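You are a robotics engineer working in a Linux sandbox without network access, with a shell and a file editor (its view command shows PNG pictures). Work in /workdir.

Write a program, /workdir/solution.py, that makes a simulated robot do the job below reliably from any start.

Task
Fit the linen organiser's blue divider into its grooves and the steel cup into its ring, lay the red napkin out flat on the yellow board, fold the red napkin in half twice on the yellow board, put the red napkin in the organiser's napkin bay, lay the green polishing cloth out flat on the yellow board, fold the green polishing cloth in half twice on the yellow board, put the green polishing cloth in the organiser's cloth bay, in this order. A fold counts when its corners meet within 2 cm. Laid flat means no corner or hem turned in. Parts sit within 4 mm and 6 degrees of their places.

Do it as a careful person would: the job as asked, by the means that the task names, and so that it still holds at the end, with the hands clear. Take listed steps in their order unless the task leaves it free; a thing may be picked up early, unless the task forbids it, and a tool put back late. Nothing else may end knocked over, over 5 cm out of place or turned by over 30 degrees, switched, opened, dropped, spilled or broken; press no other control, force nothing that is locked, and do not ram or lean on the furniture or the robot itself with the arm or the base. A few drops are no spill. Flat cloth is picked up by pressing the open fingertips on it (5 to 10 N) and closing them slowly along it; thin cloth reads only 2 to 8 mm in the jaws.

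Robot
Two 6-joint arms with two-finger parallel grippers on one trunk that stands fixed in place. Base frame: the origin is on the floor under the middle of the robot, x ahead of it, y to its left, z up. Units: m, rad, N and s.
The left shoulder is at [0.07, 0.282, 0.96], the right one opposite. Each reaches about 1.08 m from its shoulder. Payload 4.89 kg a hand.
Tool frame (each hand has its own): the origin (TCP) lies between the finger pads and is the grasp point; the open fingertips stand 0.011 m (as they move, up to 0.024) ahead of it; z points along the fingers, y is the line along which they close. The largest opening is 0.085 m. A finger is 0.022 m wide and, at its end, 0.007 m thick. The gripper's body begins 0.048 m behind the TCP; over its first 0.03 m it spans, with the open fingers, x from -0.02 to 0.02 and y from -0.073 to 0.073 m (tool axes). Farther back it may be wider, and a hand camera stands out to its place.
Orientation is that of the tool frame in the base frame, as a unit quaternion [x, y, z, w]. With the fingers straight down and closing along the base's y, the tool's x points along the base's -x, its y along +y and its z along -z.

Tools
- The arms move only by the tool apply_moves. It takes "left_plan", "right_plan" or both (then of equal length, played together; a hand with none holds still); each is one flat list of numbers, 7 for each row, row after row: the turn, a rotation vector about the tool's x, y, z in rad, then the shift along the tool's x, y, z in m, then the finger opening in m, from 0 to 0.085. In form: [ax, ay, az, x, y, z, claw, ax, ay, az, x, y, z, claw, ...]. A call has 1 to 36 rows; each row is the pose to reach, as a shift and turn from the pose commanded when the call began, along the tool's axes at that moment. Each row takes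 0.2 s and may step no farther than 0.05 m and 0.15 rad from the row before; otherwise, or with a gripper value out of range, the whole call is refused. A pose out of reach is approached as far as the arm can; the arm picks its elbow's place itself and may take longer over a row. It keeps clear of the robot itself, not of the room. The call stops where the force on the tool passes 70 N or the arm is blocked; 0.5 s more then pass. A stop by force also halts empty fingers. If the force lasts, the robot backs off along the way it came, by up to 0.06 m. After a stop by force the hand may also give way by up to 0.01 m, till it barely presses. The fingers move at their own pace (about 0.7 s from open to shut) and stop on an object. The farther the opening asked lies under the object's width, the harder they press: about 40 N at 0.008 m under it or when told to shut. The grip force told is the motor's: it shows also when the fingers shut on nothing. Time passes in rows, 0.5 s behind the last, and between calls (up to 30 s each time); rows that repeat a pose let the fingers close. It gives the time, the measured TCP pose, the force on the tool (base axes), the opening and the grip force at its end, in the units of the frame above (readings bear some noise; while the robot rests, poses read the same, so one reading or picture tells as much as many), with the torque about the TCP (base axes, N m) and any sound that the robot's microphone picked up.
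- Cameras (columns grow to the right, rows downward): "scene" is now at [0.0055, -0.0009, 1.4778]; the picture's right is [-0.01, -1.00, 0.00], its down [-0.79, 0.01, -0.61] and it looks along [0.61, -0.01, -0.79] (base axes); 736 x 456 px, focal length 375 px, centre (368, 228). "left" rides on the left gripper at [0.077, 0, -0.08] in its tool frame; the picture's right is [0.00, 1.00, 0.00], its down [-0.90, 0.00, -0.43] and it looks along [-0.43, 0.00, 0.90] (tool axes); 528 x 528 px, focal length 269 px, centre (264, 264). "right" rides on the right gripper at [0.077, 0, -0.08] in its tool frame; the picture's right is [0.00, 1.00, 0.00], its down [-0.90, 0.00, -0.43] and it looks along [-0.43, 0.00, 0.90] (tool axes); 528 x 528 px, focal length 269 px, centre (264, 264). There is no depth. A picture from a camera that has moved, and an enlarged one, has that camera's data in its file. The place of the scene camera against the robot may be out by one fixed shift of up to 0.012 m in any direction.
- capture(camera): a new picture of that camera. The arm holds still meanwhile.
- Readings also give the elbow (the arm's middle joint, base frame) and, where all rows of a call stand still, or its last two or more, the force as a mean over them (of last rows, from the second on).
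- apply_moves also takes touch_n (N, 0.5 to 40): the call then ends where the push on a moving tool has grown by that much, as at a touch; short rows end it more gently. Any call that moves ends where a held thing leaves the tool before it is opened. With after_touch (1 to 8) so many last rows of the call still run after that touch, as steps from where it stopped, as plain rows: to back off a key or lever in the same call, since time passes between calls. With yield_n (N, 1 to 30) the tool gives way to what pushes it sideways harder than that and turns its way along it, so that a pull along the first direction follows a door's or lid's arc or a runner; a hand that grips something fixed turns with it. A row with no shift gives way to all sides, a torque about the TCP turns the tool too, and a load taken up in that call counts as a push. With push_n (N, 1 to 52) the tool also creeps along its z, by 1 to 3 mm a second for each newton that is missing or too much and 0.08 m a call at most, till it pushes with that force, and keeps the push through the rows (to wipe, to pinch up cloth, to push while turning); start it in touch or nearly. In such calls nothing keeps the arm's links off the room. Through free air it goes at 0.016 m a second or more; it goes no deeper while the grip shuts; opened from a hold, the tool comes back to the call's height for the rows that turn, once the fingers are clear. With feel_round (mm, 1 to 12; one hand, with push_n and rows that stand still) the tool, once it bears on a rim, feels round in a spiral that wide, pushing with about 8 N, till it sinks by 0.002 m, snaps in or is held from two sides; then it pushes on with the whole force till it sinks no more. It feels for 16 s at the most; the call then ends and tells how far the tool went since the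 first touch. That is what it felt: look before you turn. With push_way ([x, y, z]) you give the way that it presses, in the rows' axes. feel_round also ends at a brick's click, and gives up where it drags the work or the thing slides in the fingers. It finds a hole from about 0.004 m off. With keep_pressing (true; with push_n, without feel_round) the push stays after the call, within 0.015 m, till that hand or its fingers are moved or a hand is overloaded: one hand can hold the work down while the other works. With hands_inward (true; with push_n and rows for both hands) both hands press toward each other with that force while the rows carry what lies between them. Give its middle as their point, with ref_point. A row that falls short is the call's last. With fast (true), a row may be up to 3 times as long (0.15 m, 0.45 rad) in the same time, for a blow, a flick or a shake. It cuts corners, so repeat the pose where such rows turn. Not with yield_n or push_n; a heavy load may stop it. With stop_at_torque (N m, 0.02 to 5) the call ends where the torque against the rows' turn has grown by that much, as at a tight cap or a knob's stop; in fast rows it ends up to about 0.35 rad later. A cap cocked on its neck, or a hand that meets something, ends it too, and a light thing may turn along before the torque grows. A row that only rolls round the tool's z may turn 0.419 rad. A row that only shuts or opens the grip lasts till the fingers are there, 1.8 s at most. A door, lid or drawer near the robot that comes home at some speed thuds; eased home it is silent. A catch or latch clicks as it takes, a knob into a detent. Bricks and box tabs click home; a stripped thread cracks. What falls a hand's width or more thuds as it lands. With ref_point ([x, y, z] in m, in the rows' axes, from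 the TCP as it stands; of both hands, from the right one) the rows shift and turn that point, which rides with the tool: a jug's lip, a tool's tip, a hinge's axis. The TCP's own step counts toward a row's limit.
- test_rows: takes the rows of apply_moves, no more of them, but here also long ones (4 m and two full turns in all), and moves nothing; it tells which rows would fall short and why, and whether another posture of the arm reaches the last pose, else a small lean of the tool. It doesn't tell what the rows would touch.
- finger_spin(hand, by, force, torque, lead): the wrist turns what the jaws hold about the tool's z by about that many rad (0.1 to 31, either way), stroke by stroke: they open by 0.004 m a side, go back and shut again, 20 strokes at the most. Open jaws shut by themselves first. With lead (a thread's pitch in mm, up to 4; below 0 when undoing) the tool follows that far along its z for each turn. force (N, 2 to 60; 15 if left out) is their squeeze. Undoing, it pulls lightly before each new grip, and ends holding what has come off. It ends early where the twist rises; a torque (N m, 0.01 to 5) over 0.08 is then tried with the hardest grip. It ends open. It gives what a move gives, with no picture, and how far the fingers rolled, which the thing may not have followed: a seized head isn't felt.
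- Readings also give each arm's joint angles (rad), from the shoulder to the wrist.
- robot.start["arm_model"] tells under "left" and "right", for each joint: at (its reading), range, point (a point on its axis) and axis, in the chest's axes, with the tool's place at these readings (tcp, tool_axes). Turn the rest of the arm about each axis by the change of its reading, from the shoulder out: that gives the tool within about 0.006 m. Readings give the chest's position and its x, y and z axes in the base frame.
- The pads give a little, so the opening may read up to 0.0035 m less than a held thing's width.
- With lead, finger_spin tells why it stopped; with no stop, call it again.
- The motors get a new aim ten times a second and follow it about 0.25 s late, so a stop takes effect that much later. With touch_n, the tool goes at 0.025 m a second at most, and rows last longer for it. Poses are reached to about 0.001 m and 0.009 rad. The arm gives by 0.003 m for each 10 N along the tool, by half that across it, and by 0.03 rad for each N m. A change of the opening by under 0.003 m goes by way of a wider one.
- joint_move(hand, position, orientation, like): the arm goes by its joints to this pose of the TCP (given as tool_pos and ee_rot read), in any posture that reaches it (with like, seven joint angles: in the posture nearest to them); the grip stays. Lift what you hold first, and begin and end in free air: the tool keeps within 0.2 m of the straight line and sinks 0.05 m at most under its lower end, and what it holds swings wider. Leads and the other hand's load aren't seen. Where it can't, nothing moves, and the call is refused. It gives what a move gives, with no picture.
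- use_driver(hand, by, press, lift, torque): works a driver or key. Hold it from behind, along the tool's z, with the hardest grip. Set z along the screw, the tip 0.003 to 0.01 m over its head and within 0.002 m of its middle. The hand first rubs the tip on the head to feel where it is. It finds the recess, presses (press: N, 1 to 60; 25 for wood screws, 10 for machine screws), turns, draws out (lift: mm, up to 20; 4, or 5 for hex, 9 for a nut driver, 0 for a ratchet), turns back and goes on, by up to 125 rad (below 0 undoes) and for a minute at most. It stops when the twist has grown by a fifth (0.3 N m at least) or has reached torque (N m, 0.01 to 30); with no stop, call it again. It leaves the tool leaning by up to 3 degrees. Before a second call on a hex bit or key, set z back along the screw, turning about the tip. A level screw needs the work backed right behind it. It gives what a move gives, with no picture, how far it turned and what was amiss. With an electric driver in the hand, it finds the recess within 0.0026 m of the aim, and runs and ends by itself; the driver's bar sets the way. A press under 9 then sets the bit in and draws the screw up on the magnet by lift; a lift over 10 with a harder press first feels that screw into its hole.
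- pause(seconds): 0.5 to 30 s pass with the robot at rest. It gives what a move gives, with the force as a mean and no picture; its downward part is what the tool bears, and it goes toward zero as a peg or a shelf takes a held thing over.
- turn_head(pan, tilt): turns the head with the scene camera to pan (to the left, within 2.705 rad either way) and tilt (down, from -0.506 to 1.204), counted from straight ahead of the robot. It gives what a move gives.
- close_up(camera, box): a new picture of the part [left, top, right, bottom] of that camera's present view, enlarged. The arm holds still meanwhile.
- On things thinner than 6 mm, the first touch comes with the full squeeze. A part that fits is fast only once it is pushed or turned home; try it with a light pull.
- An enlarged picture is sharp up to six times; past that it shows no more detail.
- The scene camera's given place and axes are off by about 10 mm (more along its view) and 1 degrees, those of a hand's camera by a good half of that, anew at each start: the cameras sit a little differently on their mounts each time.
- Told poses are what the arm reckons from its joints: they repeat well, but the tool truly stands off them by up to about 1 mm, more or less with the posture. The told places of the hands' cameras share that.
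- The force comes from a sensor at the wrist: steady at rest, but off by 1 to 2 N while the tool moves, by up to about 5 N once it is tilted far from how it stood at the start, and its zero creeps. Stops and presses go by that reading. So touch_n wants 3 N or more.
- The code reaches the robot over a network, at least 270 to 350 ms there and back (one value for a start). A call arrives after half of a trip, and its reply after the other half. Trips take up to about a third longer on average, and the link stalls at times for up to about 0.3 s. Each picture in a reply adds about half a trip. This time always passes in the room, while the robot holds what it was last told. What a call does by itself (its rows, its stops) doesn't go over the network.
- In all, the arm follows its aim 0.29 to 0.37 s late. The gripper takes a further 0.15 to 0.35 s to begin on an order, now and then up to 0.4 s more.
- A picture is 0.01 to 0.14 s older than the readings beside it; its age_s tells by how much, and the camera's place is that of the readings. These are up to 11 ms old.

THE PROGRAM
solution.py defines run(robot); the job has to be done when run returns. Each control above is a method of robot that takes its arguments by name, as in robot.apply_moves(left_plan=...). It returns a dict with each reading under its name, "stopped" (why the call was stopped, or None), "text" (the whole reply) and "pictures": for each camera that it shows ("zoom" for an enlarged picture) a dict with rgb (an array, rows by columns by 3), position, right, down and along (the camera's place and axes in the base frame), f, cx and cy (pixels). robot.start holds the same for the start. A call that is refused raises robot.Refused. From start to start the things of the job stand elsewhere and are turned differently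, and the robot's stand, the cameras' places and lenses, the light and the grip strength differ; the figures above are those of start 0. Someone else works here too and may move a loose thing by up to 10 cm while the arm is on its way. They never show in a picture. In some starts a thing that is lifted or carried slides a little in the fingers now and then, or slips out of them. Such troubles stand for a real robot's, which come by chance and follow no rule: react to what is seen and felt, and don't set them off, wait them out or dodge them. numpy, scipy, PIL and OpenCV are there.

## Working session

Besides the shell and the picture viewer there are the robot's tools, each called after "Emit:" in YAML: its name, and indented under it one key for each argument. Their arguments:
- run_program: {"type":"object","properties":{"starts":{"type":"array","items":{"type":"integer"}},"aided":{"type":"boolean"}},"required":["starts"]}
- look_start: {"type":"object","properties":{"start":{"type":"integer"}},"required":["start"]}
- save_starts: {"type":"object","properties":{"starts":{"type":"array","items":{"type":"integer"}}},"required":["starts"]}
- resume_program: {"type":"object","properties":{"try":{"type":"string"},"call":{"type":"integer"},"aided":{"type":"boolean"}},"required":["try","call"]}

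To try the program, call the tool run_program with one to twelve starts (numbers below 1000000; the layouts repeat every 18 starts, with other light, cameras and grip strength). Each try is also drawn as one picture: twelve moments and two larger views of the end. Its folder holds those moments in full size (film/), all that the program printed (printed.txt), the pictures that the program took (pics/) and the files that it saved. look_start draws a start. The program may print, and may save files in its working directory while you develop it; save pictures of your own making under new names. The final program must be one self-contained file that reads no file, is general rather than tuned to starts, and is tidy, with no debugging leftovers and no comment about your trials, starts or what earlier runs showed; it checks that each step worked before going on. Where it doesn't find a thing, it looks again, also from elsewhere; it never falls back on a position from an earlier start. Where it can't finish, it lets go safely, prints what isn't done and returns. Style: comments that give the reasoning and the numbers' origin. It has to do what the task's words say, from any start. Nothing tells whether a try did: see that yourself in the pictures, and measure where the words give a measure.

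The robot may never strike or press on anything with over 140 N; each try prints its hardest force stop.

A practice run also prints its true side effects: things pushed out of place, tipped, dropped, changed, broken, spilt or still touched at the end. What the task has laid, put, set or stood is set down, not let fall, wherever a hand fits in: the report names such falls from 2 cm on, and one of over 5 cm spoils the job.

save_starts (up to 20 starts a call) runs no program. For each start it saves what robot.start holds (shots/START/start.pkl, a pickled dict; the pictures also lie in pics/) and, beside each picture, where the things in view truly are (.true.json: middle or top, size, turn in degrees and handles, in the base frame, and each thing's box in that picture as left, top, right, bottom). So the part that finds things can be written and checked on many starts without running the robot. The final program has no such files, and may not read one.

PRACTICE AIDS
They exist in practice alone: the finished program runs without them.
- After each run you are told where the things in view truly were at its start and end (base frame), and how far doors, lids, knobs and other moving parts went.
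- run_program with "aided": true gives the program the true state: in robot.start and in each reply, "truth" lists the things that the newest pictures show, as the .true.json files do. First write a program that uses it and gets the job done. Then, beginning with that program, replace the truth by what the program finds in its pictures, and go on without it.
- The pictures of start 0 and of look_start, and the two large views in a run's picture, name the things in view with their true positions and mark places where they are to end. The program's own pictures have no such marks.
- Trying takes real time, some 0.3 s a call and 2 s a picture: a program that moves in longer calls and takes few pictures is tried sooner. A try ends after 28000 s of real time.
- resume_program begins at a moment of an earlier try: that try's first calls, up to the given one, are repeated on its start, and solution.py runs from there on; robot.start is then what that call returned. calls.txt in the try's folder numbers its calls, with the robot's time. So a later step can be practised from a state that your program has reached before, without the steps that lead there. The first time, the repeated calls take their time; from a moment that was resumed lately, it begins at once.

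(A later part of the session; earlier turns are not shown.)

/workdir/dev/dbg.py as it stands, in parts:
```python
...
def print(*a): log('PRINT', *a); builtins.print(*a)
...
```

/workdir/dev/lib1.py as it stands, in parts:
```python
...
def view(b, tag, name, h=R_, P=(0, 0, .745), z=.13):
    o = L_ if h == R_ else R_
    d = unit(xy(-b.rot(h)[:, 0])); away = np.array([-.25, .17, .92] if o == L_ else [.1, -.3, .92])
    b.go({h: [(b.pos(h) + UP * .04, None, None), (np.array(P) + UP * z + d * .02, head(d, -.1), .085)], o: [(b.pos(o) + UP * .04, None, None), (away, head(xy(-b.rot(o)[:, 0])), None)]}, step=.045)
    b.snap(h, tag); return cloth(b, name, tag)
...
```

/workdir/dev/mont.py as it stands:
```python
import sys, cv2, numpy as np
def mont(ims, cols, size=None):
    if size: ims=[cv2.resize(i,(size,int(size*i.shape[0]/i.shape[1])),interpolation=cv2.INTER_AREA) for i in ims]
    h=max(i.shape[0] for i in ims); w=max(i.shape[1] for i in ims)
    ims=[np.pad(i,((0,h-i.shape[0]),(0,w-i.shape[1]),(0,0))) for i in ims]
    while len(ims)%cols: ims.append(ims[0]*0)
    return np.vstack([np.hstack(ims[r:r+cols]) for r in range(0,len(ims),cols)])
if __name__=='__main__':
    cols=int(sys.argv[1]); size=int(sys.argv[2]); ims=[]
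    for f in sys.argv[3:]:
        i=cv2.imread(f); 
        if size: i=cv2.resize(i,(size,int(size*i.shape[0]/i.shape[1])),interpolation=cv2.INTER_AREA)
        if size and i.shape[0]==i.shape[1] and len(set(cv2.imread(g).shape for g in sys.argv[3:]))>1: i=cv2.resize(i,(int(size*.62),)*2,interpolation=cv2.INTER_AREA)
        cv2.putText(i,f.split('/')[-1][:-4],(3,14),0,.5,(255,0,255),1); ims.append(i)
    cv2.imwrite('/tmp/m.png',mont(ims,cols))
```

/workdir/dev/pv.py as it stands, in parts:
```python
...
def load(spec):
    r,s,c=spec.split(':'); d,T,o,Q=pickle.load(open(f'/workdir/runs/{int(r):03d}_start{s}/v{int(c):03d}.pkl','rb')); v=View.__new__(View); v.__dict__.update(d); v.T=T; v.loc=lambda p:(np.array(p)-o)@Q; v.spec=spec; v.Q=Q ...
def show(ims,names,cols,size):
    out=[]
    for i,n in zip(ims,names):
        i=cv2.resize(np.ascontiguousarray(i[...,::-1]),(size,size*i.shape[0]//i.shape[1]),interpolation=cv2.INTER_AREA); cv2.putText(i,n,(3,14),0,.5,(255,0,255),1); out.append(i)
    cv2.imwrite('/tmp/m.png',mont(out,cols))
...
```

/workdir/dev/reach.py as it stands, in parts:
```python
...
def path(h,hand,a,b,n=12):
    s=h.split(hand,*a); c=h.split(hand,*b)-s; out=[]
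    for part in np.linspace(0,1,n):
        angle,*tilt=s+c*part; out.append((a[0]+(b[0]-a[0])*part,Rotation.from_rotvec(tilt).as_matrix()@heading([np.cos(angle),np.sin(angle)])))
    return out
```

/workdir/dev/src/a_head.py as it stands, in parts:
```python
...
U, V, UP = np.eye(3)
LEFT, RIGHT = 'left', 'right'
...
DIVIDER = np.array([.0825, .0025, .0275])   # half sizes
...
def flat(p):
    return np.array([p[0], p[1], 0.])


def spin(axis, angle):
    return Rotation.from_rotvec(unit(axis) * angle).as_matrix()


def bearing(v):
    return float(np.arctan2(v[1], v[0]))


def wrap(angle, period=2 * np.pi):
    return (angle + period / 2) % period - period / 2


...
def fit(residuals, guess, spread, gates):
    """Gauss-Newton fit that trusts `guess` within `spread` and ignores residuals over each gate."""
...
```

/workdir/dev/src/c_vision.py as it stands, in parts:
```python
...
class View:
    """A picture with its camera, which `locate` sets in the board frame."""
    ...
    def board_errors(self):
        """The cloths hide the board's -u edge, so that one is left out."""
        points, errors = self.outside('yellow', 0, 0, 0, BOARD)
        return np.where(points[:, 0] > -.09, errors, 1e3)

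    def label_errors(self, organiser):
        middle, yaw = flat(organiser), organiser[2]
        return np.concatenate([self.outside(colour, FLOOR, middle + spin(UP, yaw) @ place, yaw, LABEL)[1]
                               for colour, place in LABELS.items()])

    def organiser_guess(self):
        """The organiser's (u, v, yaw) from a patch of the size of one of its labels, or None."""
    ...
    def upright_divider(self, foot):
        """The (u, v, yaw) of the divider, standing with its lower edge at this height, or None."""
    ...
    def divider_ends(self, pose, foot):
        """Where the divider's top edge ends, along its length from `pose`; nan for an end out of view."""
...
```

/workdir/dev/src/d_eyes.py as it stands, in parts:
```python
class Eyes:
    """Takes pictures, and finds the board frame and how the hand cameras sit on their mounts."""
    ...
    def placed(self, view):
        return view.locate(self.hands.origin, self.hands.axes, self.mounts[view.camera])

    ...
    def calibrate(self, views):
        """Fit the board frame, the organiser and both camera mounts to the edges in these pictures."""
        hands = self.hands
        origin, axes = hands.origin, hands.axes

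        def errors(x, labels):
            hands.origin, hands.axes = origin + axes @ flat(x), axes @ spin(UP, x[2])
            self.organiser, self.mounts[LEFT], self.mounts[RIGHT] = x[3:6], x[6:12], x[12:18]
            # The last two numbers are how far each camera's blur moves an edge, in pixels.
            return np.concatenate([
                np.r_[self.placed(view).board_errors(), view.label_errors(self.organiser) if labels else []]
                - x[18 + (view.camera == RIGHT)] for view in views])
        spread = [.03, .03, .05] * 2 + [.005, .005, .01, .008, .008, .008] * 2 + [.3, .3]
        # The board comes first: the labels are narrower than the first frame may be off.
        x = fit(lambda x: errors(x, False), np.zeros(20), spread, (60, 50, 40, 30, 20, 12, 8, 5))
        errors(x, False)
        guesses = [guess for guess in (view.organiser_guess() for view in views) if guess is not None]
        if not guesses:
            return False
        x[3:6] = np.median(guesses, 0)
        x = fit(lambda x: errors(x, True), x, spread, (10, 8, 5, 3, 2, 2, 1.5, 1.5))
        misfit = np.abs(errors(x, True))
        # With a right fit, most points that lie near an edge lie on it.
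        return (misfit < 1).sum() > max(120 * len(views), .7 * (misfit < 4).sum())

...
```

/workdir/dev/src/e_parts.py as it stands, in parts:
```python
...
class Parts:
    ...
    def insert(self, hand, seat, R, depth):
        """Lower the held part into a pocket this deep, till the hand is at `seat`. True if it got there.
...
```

```bash
cd /workdir/dev; cat dbg.py hooks.py t3.py x12.py mk.sh res.sh pv.py lvn.sh
```

```text
# ---- dev hooks
import os, re, pickle, functools, traceback, builtins
np.set_printoptions(precision=1, suppress=True, linewidth=200)
_log = open('log.txt', 'a'); D = {'truth': {}, 'n': 0, 'depth': 0}
def log(*a): _log.write(' '.join(str(x) for x in a) + '\n'); _log.flush()
def print(*a): log('PRINT', *a); builtins.print(*a)
def start_no(): return int(re.search(r'start(\d+)', os.getcwd()).group(1))
def next_variant():
    q = open('/workdir/dev/queue').read().split(); open('/workdir/dev/queue', 'w').write(' '.join(q[1:])); log('VARIANT', q[0]); return q[0]
def fmt(x):
    if isinstance(x, np.ndarray): return '[' + ','.join('%.1f' % (1000 * v) for v in x.ravel()) + ']' if x.size <= 12 and x.shape != (3, 3) else '.'
    if isinstance(x, (float, np.floating)): return '%.4g' % x
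    if isinstance(x, (tuple, list)): return '(' + ' '.join(fmt(v) for v in x) + ')' if len(x) < 9 else '..'
    if isinstance(x, dict): return '{' + ' '.join(f'{k}:{fmt(v)}' for k, v in x.items()) + '}'
    if isinstance(x, (str, int, bool, np.bool_)) or x is None: return str(x)
    return '.'
def trace(cls, *names):
    for name in names:
        f = getattr(cls, name) if cls else globals()[name]
        def w(*a, f=f, name=name, **k):
            r = f(*a, **k); log('%4.0f c%d' % (D['hands'].last['clock'], D['n']), name, *[s for s in map(fmt, a) if s != '.'], '->', fmt(r)); return r
        setattr(cls, name, w) if cls else globals().__setitem__(name, w)
_call = Hands.call
def call(self, control, **a):
    D['hands'] = self; rep = _call(self, control, **a); D['n'] += 1
    for t in rep.get('truth') or []: D['truth'][t['name']] = t
    for l in rep.get('text', '').split('\n'):
        if l and not l.startswith(('clock', 'left_', 'right_', 'chest', 'head pan', 'left joints allow', 'right joints allow')) and 'picture' not in l[:40] and l != 'taken' and 'stops so far' not in l and 'as much as' not in l and 'cx and cy' not in l: log('     c%d TEXT' % D['n'], l[:170])
    return rep
Hands.call = call
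_snap = Eyes.snap
def snap(self, camera):
    v = _snap(self, camera); D['eyes'] = self
    pickle.dump((v.__dict__, dict(D['truth']), self.hands.origin, self.hands.axes), open('v%03d.pkl' % D['n'], 'wb')); return v
Eyes.snap = snap
def true(name):
    t = D['truth'].get(name); h = D['hands']
    if t: log('     TRUE', name, fmt(h.local(t.get('centre') or t['top'])), 'yaw %.1f' % np.degrees(wrap(np.radians(t['yaw']) - bearing(h.axes[:, 0]), np.pi)), 'tilt', t.get('tilt'))
def save_state(eyes): pickle.dump((eyes.hands.origin, eyes.hands.axes, eyes.mounts, eyes.organiser), open(f'/workdir/dev/state/{start_no()}.pkl', 'wb'))
def load_state(eyes): eyes.edge = -.177; eyes.hands.origin, eyes.hands.axes, eyes.mounts, eyes.organiser = pickle.load(open(f'/workdir/dev/state/{start_no()}.pkl', 'rb'))
RED_, GREEN_ = 'red napkin', 'green polishing cloth'
def tcloth(name, tag=''):
    t = D['truth'].get(name); h = D['hands']
    if not t: return
    c = h.local(t['own_corners']); d = lambda i, j: round(1000 * np.linalg.norm(c[i] - c[j]))
    log('     TRUE', tag, name[:3], *['%d,%d,%d' % tuple((x * 1000).round()) for x in c], 'top', round((t['top_z'] - h.origin[2]) * 1000), 'open', t['lies_open'], '| 01,23:', d(0, 1), d(2, 3), '03,12:', d(0, 3), d(1, 2), '02,13:', d(0, 2), d(1, 3))
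trace(Cloths, 'present')
NAME = [RED_]
def tc(tag):
    t = D['truth'].get(NAME[0]); h = D['hands']
    if not t: return
    c = h.local(t['own_corners'])
    log(' ', 'c%d' % D['n'], tag, *['%d,%d,%d' % tuple((x * 1000).round()) for x in c], 'top %d' % round((t['top_z'] - h.origin[2]) * 1000), *['%s %.1f' % (k[0], h.gap(k) * 1000) for k in HANDS if h.gap(k) < .01])
def after(cls, *names):
    for name in names:
        f = getattr(cls, name)
        def w(*a, f=f, name=name, **k):
            r = f(*a, **k); tc(name); return r
        setattr(cls, name, w)
after(Cloths, 'slide', 'scoop', 'draw_out')
_co = corners_of
def corners_of(o, a):
    c = _co(o, a); log('     seen', *['%d,%d' % tuple((x[:2] * 1000).round()) for x in c]); return c
def result(tag):
    t = D['truth'].get(NAME[0]); h = D['hands']
    if not t: return
    c = h.local(t['own_corners']); d = lambda i, j: round(1000 * np.linalg.norm(c[i] - c[j]))
    if tag == 'flat': r = min(d(i, (i + 1) % 4) for i in range(4)), min(d(0, 2), d(1, 3))
    elif tag == 'f1': r = d(0, 3), d(1, 2), ' '.join('%d,%d' % tuple(((c[i] - c[j])[:2] * 1000).round()) for i, j in ((0, 3), (1, 2)))
    else: r = max(d(i, j) for i in range(4) for j in range(4)), ' '.join('%d,%d' % tuple(((x - c.mean(0))[:2] * 1000).round()) for x in c)
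    log('RES', NAME[0][:3], tag, 'c%d' % D['n'], *r, 'top', round((t['top_z'] - h.origin[2]) * 1000))
def cloth_steps(cloths, colour, first=0):
    NAME[0] = RED_ if colour == 'red' else GREEN_
    corners = corners_of(cloths.find(colour), 0) if first else None
    if first < 1: corners = cloths.lay_out(colour); result('flat')
    if first < 2: corners = cloths.fold_once(colour, corners); result('f1')
    if first < 3: corners = cloths.fold_again(colour, corners); result('f2')
    cloths.stow(colour, corners); result('bay')
def setup(robot):
    hands = Hands(robot); eyes = Eyes(hands); load_state(eyes); D['hands'] = hands
    for k in HANDS:
        if hands.gap(k) < .008: hands.claw[k] = 0.
    return hands, eyes, Cloths(hands, eyes)
trace(Parts, 'put_back', 'free_cup')
trace(Cloths, 'arch')
def run(robot):
    hands = Hands(robot); eyes = Eyes(hands); parts = Parts(hands, eyes); cloths = Cloths(hands, eyes)
    try:
        eyes.survey(); save_state(eyes); log('RES edge', fmt(eyes.edge))
        parts.fit_divider(); true('divider')
        parts.fit_cup(); true('straw cup'); save_state(eyes); log('RES parts c%d' % D['n'])
        for colour in CLOTHS: cloth_steps(cloths, colour)
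        hands.park(*HANDS)
    except Exception: log('RES', traceback.format_exc()[-300:])
def run(robot):
    hands, eyes, cl = setup(robot)
    try:
        colour, first = next_variant().split(',')
        cloth_steps(cl, colour, int(first))
    except Exception: log(traceback.format_exc()[-400:])
#!/bin/bash
cd /workdir/dev; cat src/[a-x]_*.py "$@" > ../solution.py; python3 -m py_compile ../solution.py && echo ok
#!/bin/bash
cd /workdir; for d in runs/$(printf %03d $1)_*; do echo "== $d"; grep -a "^RES\|PRINT\|TEXT\|put_back\|arch\|Error\|Unfinished\|TRUE div\|TRUE straw" $d/log.txt | grep -av "as much as\|RES edge" | sed 's/ hand out of reach, approached as far as the arm can//; s/^ *//' | cut -c1-${2:-120} | awk '/TEXT/{n++; if(n>3) next} !/TEXT/{n=0} {print}'; done
# usage: pv.py cols size run:call ...   (views saved by dbg)
import sys,pickle,glob,cv2,numpy as np
sys.path.insert(0,'/workdir/dev')
from mont import mont
exec(''.join(open(f).read() for f in sorted(glob.glob('/workdir/dev/src/[a-x]_*.py'))))
np.set_printoptions(precision=1,suppress=True,linewidth=200)
def load(spec):
    r,s,c=spec.split(':'); d,T,o,Q=pickle.load(open(f'/workdir/runs/{int(r):03d}_start{s}/v{int(c):03d}.pkl','rb')); v=View.__new__(View); v.__dict__.update(d); v.T=T; v.loc=lambda p:(np.array(p)-o)@Q; v.spec=spec; v.Q=Q; return v
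def show(ims,names,cols,size):
    out=[]
    for i,n in zip(ims,names):
        i=cv2.resize(np.ascontiguousarray(i[...,::-1]),(size,size*i.shape[0]//i.shape[1]),interpolation=cv2.INTER_AREA); cv2.putText(i,n,(3,14),0,.5,(255,0,255),1); out.append(i)
    cv2.imwrite('/tmp/m.png',mont(out,cols))
if __name__=='__main__':
    show([load(s).rgb for s in sys.argv[3:]],sys.argv[3:],int(sys.argv[1]),int(sys.argv[2]))
#!/bin/bash
# last n runs: logs and views
cd /workdir; ds=$(ls -d runs/* | tail -$1); for d in $ds; do echo $d; grep -v "as much as" $d/log.txt | cut -c1-170; done
python3 dev/pv.py ${2:-5} ${3:-300} $(for d in $ds; do ls $d/v*.pkl | tail -n +${4:-1}; done | sed 's/runs.\([0-9]*\)_start\([0-9]*\).v\([0-9]*\).pkl/\1:\2:\3/')
```

```bash
cd /workdir/dev; cat > /tmp/c1.py <<'EOF'
import sys; sys.path.insert(0,'/workdir/dev')
from pv import *
import glob, re
class H: pass
def setup(run,start):
    fs=sorted(glob.glob(f'/workdir/runs/{run:03d}_start{start}/v*.pkl'))
    out=[]
    for f in fs:
        d,T,o,Q=pickle.load(open(f,'rb')); v=View.__new__(View); v.__dict__.update(d); v.outlines={}
        out.append((v,T,o,Q,f[-7:-4]))
    hv=[x for x in out if x[0].camera!='scene'][:11]
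    h=H(); h.origin,h.axes=hv[0][2],hv[0][3]
    e=Eyes(h)
    T={}
    for x in out[:14]: T.update(x[1])
    return h,e,[x[0] for x in hv],T
def report(h,T):
    b=[t for n,t in T.items() if 'board' in n][0]
    c=(np.array(b.get('centre') or b['top'])-h.origin)@h.axes
    return np.r_[c*1000, np.degrees(wrap(np.radians(b['yaw'])-bearing(h.axes[:,0]),np.pi/2))]
if __name__=='__main__':
  for run,start in ((55,149),(48,149),(55,154)):
    h,e,views,T=setup(run,start)
    print(run,start,len(views),'first',report(h,T))
    ok=e.calibrate(views)
    print(ok,report(h,T),e.organiser*1000,e.mounts[LEFT]*1000,e.mounts[RIGHT]*1000)
    for v in views:
        e.placed(v); b=np.abs(v.board_errors()); l=np.abs(v.label_errors(e.organiser))
        print('  ',v.camera,(b<1).sum(),(b<4).sum(),(b<100).sum(),'|',(l<1).sum(),(l<4).sum())
EOF
python3 /tmp/c1.py
```

```text
55 149 11 first [ 3.  25.8  0.1  0.4]
True [-8.   7.6  0.1 -0.2] [259.6  37.1   0.2] [-6.6  7.7 10.3 -5.4 -1.3 -2.6] [-4.1 -5.  -0.6  1.1  6.4 -4.9]
   right 158 161 266 | 125 126
   right 106 114 226 | 169 184
   right 73 95 243 | 36 44
   right 160 190 471 | 88 92
   right 138 181 529 | 40 48
   right 80 80 156 | 0 0
   left 11 23 84 | 0 0
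   left 147 153 226 | 57 60
   left 98 99 201 | 28 31
   left 110 111 273 | 52 56
   left 89 92 299 | 36 41
48 149 11 first [ 3.  25.8  0.1  0.4]
True [-0.9 -0.   0.1 -0. ] [259.9  36.9  -0.8] [ 0.6  0.4  6.7 -6.3 -0.4  0.7] [ 2.9  1.3  2.7  1.4  6.4 -2.2]
   right 156 159 268 | 125 127
   right 111 115 228 | 167 184
   right 133 139 263 | 205 205
   right 187 187 439 | 139 140
   right 195 195 509 | 76 78
   right 79 79 166 | 0 0
   left 40 63 111 | 0 0
   left 147 153 209 | 57 62
   left 104 155 207 | 50 57
   left 110 111 287 | 53 57
   left 90 92 249 | 36 42
55 154 11 first [22.7  4.   0.1 -0.5]
True [-1.4  0.5  0.1  0. ] [259.9  37.   -1.6] [-2.7  0.6  5.5 -7.4  1.8  5.3] [ 2.2  0.   9.1 -2.6 -0.6 -9.5]
   right 170 171 209 | 126 128
   right 120 122 156 | 196 202
   right 135 140 162 | 181 181
   right 177 177 194 | 134 138
   right 203 203 230 | 88 91
   right 66 66 66 | 0 0
   left 3 59 146 | 0 0
   left 129 134 328 | 58 62
   left 97 142 169 | 36 36
   left 97 98 229 | 42 50
   left 85 92 215 | 34 41
```

```bash
cd /workdir/dev; ls -d ../runs/0{29,38,48,55}_* | tr '\n' ' '; nproc; cat > /tmp/c2.py <<'EOF'
import sys; sys.path.insert(0,'/tmp')
from c1 import *
from multiprocessing import Pool
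def calibrate(self, views, mode):
        hands = self.hands
        origin, axes = hands.origin, hands.axes
        def errors(x, labels):
            hands.origin, hands.axes = origin + axes @ flat(x), axes @ spin(UP, x[2])
            self.organiser, self.mounts[LEFT], self.mounts[RIGHT] = x[3:6], x[6:12], x[12:18]
            return np.concatenate([
                np.r_[self.placed(view).board_errors(), view.label_errors(self.organiser) if labels else []]
                - x[18 + (view.camera == RIGHT)] for view in views])
        spread = [.03, .03, .05] * 2 + [.005, .005, .01, .008, .008, .008] * 2 + [.3, .3]
        x=np.zeros(20)
        if mode==0: x = fit(lambda x: errors(x, False), x, spread, (60, 50, 40, 30, 20, 12, 8, 5))
        else:
            x[:3] = fit(lambda y: errors(np.r_[y,x[3:]], False), x[:3], spread[:3], (60, 60, 50, 40, 30, 30, 25, 25))
            x = fit(lambda x: errors(x, False), x, spread, (25,25,20,20,15, 12, 8, 5))
        errors(x, False)
        guesses = [guess for guess in (view.organiser_guess() for view in views) if guess is not None]
        if not guesses: return 0,0
        x[3:6] = np.median(guesses, 0)
        x = fit(lambda x: errors(x, True), x, spread, (10, 8, 5, 3, 2, 2, 1.5, 1.5) if mode<2 else (20,15,12,10, 8, 5, 3, 2, 2, 1.5, 1.5))
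        misfit = np.abs(errors(x, True))
        return (misfit < 1).sum(), (misfit<4).sum()
def job(a):
    run,start=a; cv2.setNumThreads(1)
    try: h,e,views,T=setup(run,start)
    except Exception as x: return a,str(x)
    if len(views)<11: return a,'few'
    o,Q=h.origin,h.axes; rng=np.random.default_rng(start); out=[]
    ds=[np.zeros(3)]+[np.r_[rng.uniform(-.015,.015,2),0] for _ in range(2)]
    for mode in (0,1,2):
        r=[]
        for d in ds:
            h.origin,h.axes=o+d,Q; n=calibrate(e,views,mode); r.append('%.1f(%d)'%(np.linalg.norm(report(h,T)[:2]),n[0]))
        out.append(' '.join(r))
    return a,' | '.join(out)
if __name__=='__main__':
    jobs=[tuple(map(int,re.findall(r'(\d+)_start(\d+)',d)[0])) for r in (38,48,55) for d in sorted(glob.glob(f'/workdir/runs/{r:03d}_*'))]
    with Pool(4) as p:
        for a,r in p.imap(job,jobs): print(a,r)
EOF
export OMP_NUM_THREADS=1 OPENBLAS_NUM_THREADS=1; time python3 /tmp/c2.py
```

```text
../runs/029_start108 ../runs/029_start111 ../runs/029_start113 ../runs/029_start117 ../runs/029_start119 ../runs/029_start124 ../runs/038_start126 ../runs/038_start127 ../runs/038_start128 ../runs/038_start129 ../runs/038_start131 ../runs/038_start133 ../runs/038_start134 ../runs/038_start135 ../runs/038_start137 ../runs/038_start138 ../runs/038_start141 ../runs/038_start142 ../runs/048_start144 ../runs/048_start147 ../runs/048_start149 ../runs/048_start152 ../runs/048_start154 ../runs/048_start157 ../runs/055_start144 ../runs/055_start147 ../runs/055_start149 ../runs/055_start152 ../runs/055_start154 ../runs/055_start157 2
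(38, 126) 0.3(2318) 0.3(2318) 0.3(2318) | 0.3(2318) 0.3(2318) 0.3(2318) | 0.3(2318) 0.3(2318) 0.3(2318)
(38, 127) 0.3(2198) 0.3(2198) 0.3(2198) | 0.3(2198) 0.3(2198) 0.3(2198) | 0.3(2198) 0.3(2198) 0.3(2198)
(38, 128) 0.1(2319) 0.1(2319) 0.1(2319) | 0.1(2319) 0.1(2319) 0.1(2319) | 0.1(2319) 0.1(2319) 0.1(2319)
(38, 129) 0.4(2160) 0.4(2160) 0.4(2160) | 0.4(2160) 0.4(2160) 0.4(2160) | 0.4(2160) 0.4(2160) 0.4(2160)
(38, 131) 0.7(2222) 0.7(2222) 0.7(2222) | 0.7(2222) 0.7(2222) 0.7(2222) | 0.7(2222) 0.7(2222) 0.7(2222)
(38, 133) 0.3(2140) 0.3(2140) 0.3(2140) | 0.3(2140) 0.3(2140) 0.3(2140) | 0.3(2140) 0.3(2140) 0.3(2140)
(38, 134) 1.6(2105) 1.6(2106) 1.6(2105) | 1.6(2104) 1.6(2104) 1.6(2104) | 1.6(2104) 1.6(2104) 1.6(2104)
(38, 135) 0.9(2181) 0.9(2180) 0.9(2181) | 0.9(2181) 0.9(2181) 0.9(2181) | 0.9(2181) 0.9(2181) 0.9(2181)
(38, 137) 0.0(2297) 0.0(2297) 0.0(2297) | 0.0(2298) 0.0(2298) 0.0(2298) | 0.0(2297) 0.0(2297) 0.0(2297)
(38, 138) 0.8(2218) 0.8(2218) 0.8(2218) | 0.8(2218) 0.8(2218) 0.8(2218) | 0.8(2218) 0.8(2218) 0.8(2218)
(38, 141) 0.6(2233) 0.6(2233) 0.6(2233) | 0.6(2233) 0.6(2233) 0.6(2233) | 0.6(2233) 0.6(2233) 0.6(2233)
(38, 142) 0.7(2162) 0.7(2162) 0.7(2162) | 0.7(2162) 0.7(2162) 0.7(2162) | 0.7(2162) 0.7(2162) 0.7(2162)
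(48, 144) 1.6(2225) 1.6(2228) 1.6(2225) | 1.6(2227) 1.6(2227) 1.6(2227) | 1.6(2227) 1.6(2227) 1.6(2227)
(48, 147) 0.3(2094) 0.3(2094) 0.3(2094) | 0.3(2094) 0.3(2094) 0.3(2094) | 0.3(2094) 0.3(2094) 0.3(2094)
(48, 149) 0.9(2260) 10.9(1818) 0.9(2265) | 0.9(2260) 0.9(2260) 0.9(2260) | 0.9(2260) 0.9(2260) 0.9(2260)
(48, 152) 0.2(2292) 0.2(2292) 0.2(2292) | 0.2(2292) 0.2(2292) 0.2(2292) | 0.2(2292) 0.2(2292) 0.2(2292)
(48, 154) 1.4(2188) 1.4(2188) 1.4(2188) | 1.4(2188) 1.4(2188) 1.4(2188) | 1.4(2188) 1.4(2188) 1.4(2188)
(48, 157) 0.8(2184) 0.8(2184) 0.8(2186) | 0.8(2186) 0.8(2186) 0.8(2186) | 0.8(2185) 0.8(2185) 0.8(2185)
(55, 144) 1.5(2264) 1.5(2265) 1.5(2264) | 1.5(2265) 1.5(2265) 1.5(2265) | 1.5(2265) 1.5(2265) 1.5(2265)
(55, 147) 0.3(2088) 0.3(2088) 0.3(2088) | 0.3(2088) 0.3(2088) 0.3(2088) | 0.3(2088) 0.3(2088) 0.3(2088)
(55, 149) 11.0(1811) 11.0(1811) 11.0(1812) | 0.9(2263) 0.9(2263) 0.9(2263) | 0.9(2263) 0.9(2263) 0.9(2263)
(55, 152) 0.1(2279) 0.1(2279) 0.1(2279) | 0.1(2279) 0.1(2279) 0.1(2279) | 0.1(2279) 0.1(2279) 0.1(2279)
(55, 154) 1.5(2188) 1.5(2188) 1.5(2188) | 1.6(2188) 1.6(2188) 1.6(2188) | 1.6(2188) 1.6(2188) 1.6(2188)
(55, 157) 0.8(2153) 0.8(2158) 0.8(2157) | 0.8(2159) 0.8(2159) 0.8(2159) | 0.8(2159) 0.8(2159) 0.8(2159)
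real	2m9.974s
user	3m55.449s
sys	0m8.157s
```

```bash
cd /workdir/dev; python3 - <<'EOF'
p='src/d_eyes.py'; s=open(p).read()
old=s[s.index("        # The board comes first"):s.index("        errors(x, False)\n        guesses")]
new='''        # The frame comes first, or the mounts would take up its error. The labels come last: they are
        # narrower than the first frame may be off.
        x = np.zeros(20)
        x[:3] = fit(lambda frame: errors(np.r_[frame, x[3:]], False), x[:3], spread[:3], (60, 60, 50, 40, 30, 30, 25, 25))
        x = fit(lambda x: errors(x, False), x, spread, (25, 25, 20, 20, 15, 12, 8, 5))
'''
open(p,'w').write(s.replace(old,new))
EOF
cat ../runs/055_start154/log.txt | cut -c1-150 | head -30; sed -n 36,72p ../runs/055_start154/calls.txt | cut -c1-200; ls ../runs/055_start154/v*.pkl | head -22 | tail -10 | xargs -n1 basename | tr '\n' ' '
```

```text
RES edge -0.176
 154 c68 put_back left [-13.7,203.3,29.8] 0.06 -> None
 221 c96 put_back left [-14.1,206.6,30.4] 0.06 -> None
 315 c138 put_back left [-16.6,210.0,29.4] 0.06 -> None
 386 c168 put_back left [-21.3,213.4,30.1] 0.06 -> None
 462 c200 put_back left [-23.3,216.5,30.3] 0.06 -> None
 540 c234 put_back left [-26.7,219.2,30.1] 0.06 -> None
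 631 c274 put_back left [-28.9,223.4,29.2] 0.06 -> None
 714 c310 put_back left [-29.2,226.0,29.6] 0.06 -> None
     TRUE divider [-7.9,228.9,29.1] yaw 11.0 tilt 0
 793 c339 free_cup [-121.0,204.0,0.0] -> None
     TRUE straw cup [134.2,178.8,36.1] yaw -3.0 tilt 0
RES parts c366
     seen -362,-183 -120,-178 -147,55 -385,-5
  c372 slide -248,-188,-84 -16,-179,-4 -99,57,1 -327,-26,-3 top 6
     seen -271,-181 -26,-162 -100,55 -324,-29
  c378 slide -118,-143,1 129,-137,1 126,116,1 -122,108,1 top 3
     seen -116,-142 128,-136 126,114 -120,105
  c385 slide -124,-126,1 124,-123,1 126,126,1 -123,125,1 top 4
     seen -122,-124 122,-124 127,123 -119,124
RES red flat c387 248 350 top 4
  c391 slide -118,-197,-12 131,-195,-11 131,55,1 -115,52,1 top 3
     seen -113,-193 127,-190 131,53 -114,50
 913 c393 present red [-122.0,-124.0,0.0,122.0,-124.0,0.0,127.0,123.0,0.0,-119.0,124.0,0.0] 0.01 -> [-113.0,-198.0,0.0,127.0,-194.1,0.0]
  c398 scoop -117,-197,11 131,-195,-11 130,54,1 -117,50,1 top 11 l 2.0
  c403 scoop -119,-187,22 127,-199,13 131,49,1 -117,47,1 top 22 l 2.0 r 2.0
     seen -113,-67 23,-75 11,8 -111,20
     seen -9,-62 135,-65 138,21 -22,18
  c410 draw_out -117,-70,2 132,-71,1 136,-67,1 -114,-65,1 top 14
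     seen -114,-69 137,-66 145,59 -112,57
36 86.4 s capture
37 93.4 s apply_moves
38 93.8 s capture
39 95.3 s apply_moves
40 98.0 s apply_moves
41 100.0 s apply_moves
42 100.3 s capture
43 104.8 s apply_moves
44 105.1 s capture
45 107.0 s apply_moves
46 108.8 s apply_moves
47 111.1 s apply_moves
48 113.0 s apply_moves
49 115.0 s apply_moves
50 116.9 s apply_moves
51 118.8 s apply_moves
52 120.8 s apply_moves
53 122.7 s apply_moves
54 124.7 s apply_moves
55 126.6 s apply_moves
56 128.5 s apply_moves
57 130.4 s apply_moves
58 132.4 s apply_moves
59 134.4 s apply_moves
60 136.3 s apply_moves
61 138.2 s apply_moves
62 140.2 s apply_moves
63 142.1 s apply_moves
64 146.5 s apply_moves
65 149.0 s apply_moves
66 150.1 s apply_moves
67 152.1 s apply_moves
68 153.8 s apply_moves
69 160.3 s apply_moves
70 163.3 s apply_moves
71 163.6 s capture
72 167.9 s apply_moves
v036.pkl v038.pkl v042.pkl v044.pkl v071.pkl v073.pkl v075.pkl v078.pkl v082.pkl v084.pkl 
```

```bash
cd /workdir/dev; python3 - <<'EOF'
from pv import *
ims=[];names=[]
for c in (38,42,44,82,84):
    v=load(f'55:154:{c}')
    for n,t in v.T.items():
        if 'divider' in n or 'organiser' in n: print(c,n,1000*v.loc(t.get('centre') or t['top']),'yaw %.1f'%np.degrees(wrap(np.radians(t['yaw'])-bearing(v.Q[:,0]),np.pi)),t.get('tilt'))
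    print('  cam',v.place*1000, v.R[:,2]*1000)
    ims.append(v.rgb);names.append(str(c))
show(ims[:3],names,3,528)
EOF
```

```text
38 divider [  9.8 204.2  29.1] yaw 10.0 0
38 organiser's napkin bay [258.8 -48.8   1.1] yaw 0.0 None
38 organiser's cloth bay [258.7 125.1   1.1] yaw 0.0 None
38 divider rest [  9.8 204.2   6.1] yaw 10.0 0
38 linen organiser [229.1  37.4  13.1] yaw 0.0 0
  cam [ 27.2 208.2 203. ] [-104.   -20.8 -994.3]
42 divider [  8.4 207.   30.1] yaw 9.0 1
42 organiser's napkin bay [258.8 -48.8   1.1] yaw 0.0 None
42 organiser's cloth bay [258.7 125.1   1.1] yaw 0.0 None
42 divider rest [  8.4 207.    6.1] yaw 9.0 0
42 linen organiser [229.1  37.4  13.1] yaw 0.0 0
  cam [ 20.3 213.8 147.8] [ -97.7  -26.7 -994.9]
44 divider [263.   36.   67.1] yaw 0.0 0
44 organiser's napkin bay [258.8 -48.8   1.1] yaw 0.0 None
44 organiser's cloth bay [258.7 125.1   1.1] yaw 0.0 None
44 divider rest [  8.4 207.    6.1] yaw 9.0 0
44 linen organiser [229.1  37.4  13.1] yaw 0.0 0
  cam [274.9  39.2 185.6] [-101.6    5.6 -994.9]
82 divider [  8.4 209.9  29.1] yaw 9.0 0
82 organiser's napkin bay [255.3 -49.6   1.1] yaw 0.0 None
82 organiser's cloth bay [255.2 124.4   1.1] yaw 0.0 None
82 divider rest [  8.4 211.3   6.1] yaw 9.0 0
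82 linen organiser [226.2  37.4  13.1] yaw 0.0 0
  cam [ 20.3 216.5 148.8] [-100.7  -21.2 -994.7]
84 divider [259.5  36.7  67.1] yaw 0.0 0
84 organiser's napkin bay [255.3 -49.6   1.1] yaw 0.0 None
84 organiser's cloth bay [255.2 124.4   1.1] yaw 0.0 None
84 divider rest [  7.7 210.6   6.1] yaw 9.0 0
84 linen organiser [226.2  37.4  13.1] yaw 0.0 0
  cam [272.1  41.1 186.5] [-100.7   -2.4 -994.9]
```

View /tmp/m.png

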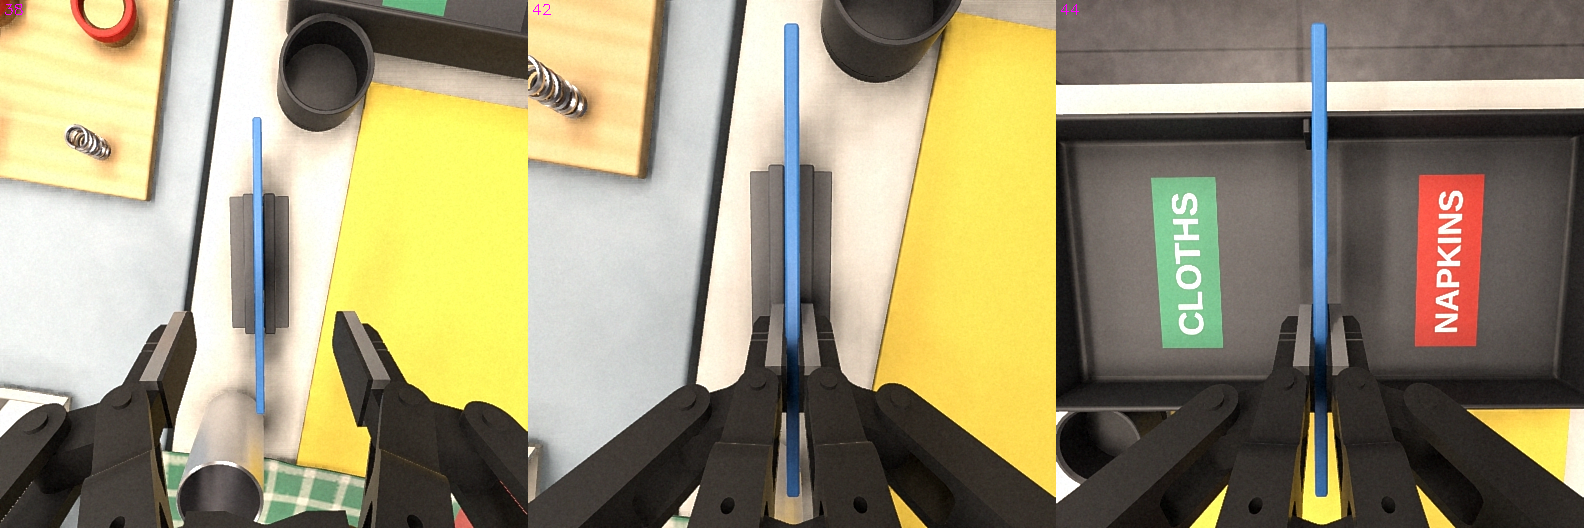

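```bash
cd /workdir/dev; cat > /tmp/d1.py <<'EOF'
import sys; sys.path.insert(0,'/workdir/dev')
from pv import *
import os,re
def tr(v,n):
    t=v.T.get(n); return np.r_[v.loc(t.get('centre') or t['top']),wrap(np.radians(t['yaw'])-bearing(v.Q[:,0]),np.pi)]
for d in sorted(glob.glob('/workdir/runs/0[345][85]_*')):
    run,start=map(int,re.findall(r'(\d+)_start(\d+)',d)[0])
    if run not in (38,48,55): continue
    n=0
    for f in sorted(glob.glob(d+'/v0[3-9]*.pkl')):
        v=load(f'{run}:{start}:{int(f[-7:-4])}')
        if 'divider' not in v.T: continue
        D=tr(v,'divider')
        if not (D[0]>.2 and D[2]>.06): continue
        v.outlines={}
        O=tr(v,"organiser's napkin bay")/2+tr(v,"organiser's cloth bay")/2
        foot=D[2]-DIVIDER[2]
        org=fit(v.label_errors,[.26,.037,0],[.01,.01,.05],(20,12,8,5,3,2,2))
        p=v.upright_divider(foot)
        if p is None: print(run,start,'none'); continue
        e=v.divider_ends(p,foot)
        al=np.nanmean(e+np.array([1,-1])*DIVIDER[0]); p1=p.copy(); p1[:2]+=(spin(UP,p[2])@U*al)[:2]
        rel=(D-O)[[0,1,3]]
        print(run,start,v.camera[0],'cam%.0f'%(v.place[0]*1000),'true rel',rel*1000,'err fit',(p-org-rel)*1000,'ends',(e+np.array([1,-1])*DIVIDER[0])*1000,'err',((p1-org-rel)*1000)[:1],'org err',(org-O[[0,1,3]])*1000,(abs(v.label_errors(org))<1.5).sum())
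        n+=1
        if n>1: break
EOF
python3 /tmp/d1.py 2>&1 | cut -c1-190
```

```text
38 126 r cam307 true rel [-0.7  0.   0. ] err fit [27.7  0.1  7.9] ends [-24.9 -27.7] err [1.4] org err [-1.2 -0.2 -0.4] 221
38 127 l cam244 true rel [0.7 1.4 0. ] err fit [12.8  0.2 -0.1] ends [  nan -13.1] err [-0.3] org err [-1.7 -2.   4.6] 212
38 128 r cam301 true rel [0.7 1.4 0. ] err fit [26.2  0.4  5.2] ends [-22.1 -27.1] err [1.6] org err [-0.6  0.1  0.7] 228
38 129 r cam309 true rel [1.4 0.7 0. ] err fit [27.7 -0.2 -5.6] ends [  nan -27.9] err [-0.2] org err [-0.  -0.2  0.4] 228
38 131 none
38 133 none
38 134 l cam206 true rel [ 3.5 -1.4  0. ] err fit [ 2.3  0.7 -2.5] ends [17.9 -3.5] err [9.5] org err [-2.1  1.7  2.4] 203
38 135 l cam243 true rel [0.  0.7 0. ] err fit [10.1  0.4  0.1] ends [ -9.9 -14.5] err [-2.1] org err [-1.1 -1.3  4.3] 216
38 137 r cam332 true rel [1.1 2.5 0. ] err fit [-0.3 -0.5  2.1] ends [0.9 0.1] err [0.2] org err [-0.9  0.9  3.1] 234
38 138 r cam274 true rel [0.7 0.  0. ] err fit [19.6  0.3  1.8] ends [-16.9 -21.1] err [0.6] org err [ 0.1 -1.5 -2.3] 223
38 141 r cam306 true rel [0.  0.7 0. ] err fit [29.  -0.3  0.9] ends [  nan -28.9] err [0.1] org err [ 0.3 -0.2  1.6] 228
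38 142 none
48 144 r cam304 true rel [0.  0.7 0. ] err fit [27.7 -0.1  5.8] ends [  nan -27.5] err [0.2] org err [-1.2  0.8  2. ] 198
48 147 r cam309 true rel [ 0.7 -1.4  0. ] err fit [23.5 -0.2 -2.6] ends [-13.1 -24.1] err [4.9] org err [-0.1 -0.3 -1.8] 213
48 149 none
48 152 l cam214 true rel [-1.4 -0.7  0. ] err fit [ 0.8  0.6 -5. ] ends [1.9 0.1] err [1.8] org err [ 0.6 -1.6  5.3] 230
48 154 l cam276 true rel [ 4.2 -0.7  0. ] err fit [20.9  0.9 -0.5] ends [-17.1 -21.5] err [1.6] org err [-3.5  3.4  4.5] 210
48 157 l cam273 true rel [2.8 0.7 0. ] err fit [19.6 -0.3  1. ] ends [-17.7 -21.5] err [-0.] org err [-1.5  1.8 -0.3] 227
55 144 r cam305 true rel [-0.7  1.4  0. ] err fit [27.5 -0.3  4.1] ends [  nan -26.9] err [0.6] org err [-1.1  0.7  2.7] 200
55 147 r cam308 true rel [ 0.  -0.7  0. ] err fit [22.4 -0.5 -0.9] ends [-11.1 -22.5] err [5.6] org err [-0.1 -0.3 -2.6] 213
55 149 none
55 152 l cam214 true rel [0.  0.7 0. ] err fit [0.3 0.9 0.4] ends [15.3 -0.7] err [7.6] org err [ 0.8 -1.8  5.3] 228
55 154 l cam275 true rel [ 4.2 -2.1  0. ] err fit [20.1  0.1 -5.6] ends [-18.5 -21.1] err [0.3] org err [-3.6  3.5  2.2] 202
55 154 l cam272 true rel [ 4.2 -0.7  0. ] err fit [21.   0.3 -5.8] ends [-19.1 -21.3] err [0.8] org err [-3.1  3.8  2.1] 215
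55 157 l cam273 true rel [ 2.1 -0.   0. ] err fit [20.  -0.2 -1. ] ends [-16.9 -21.9] err [0.6] org err [-1.9  2.1  0.1] 226
```

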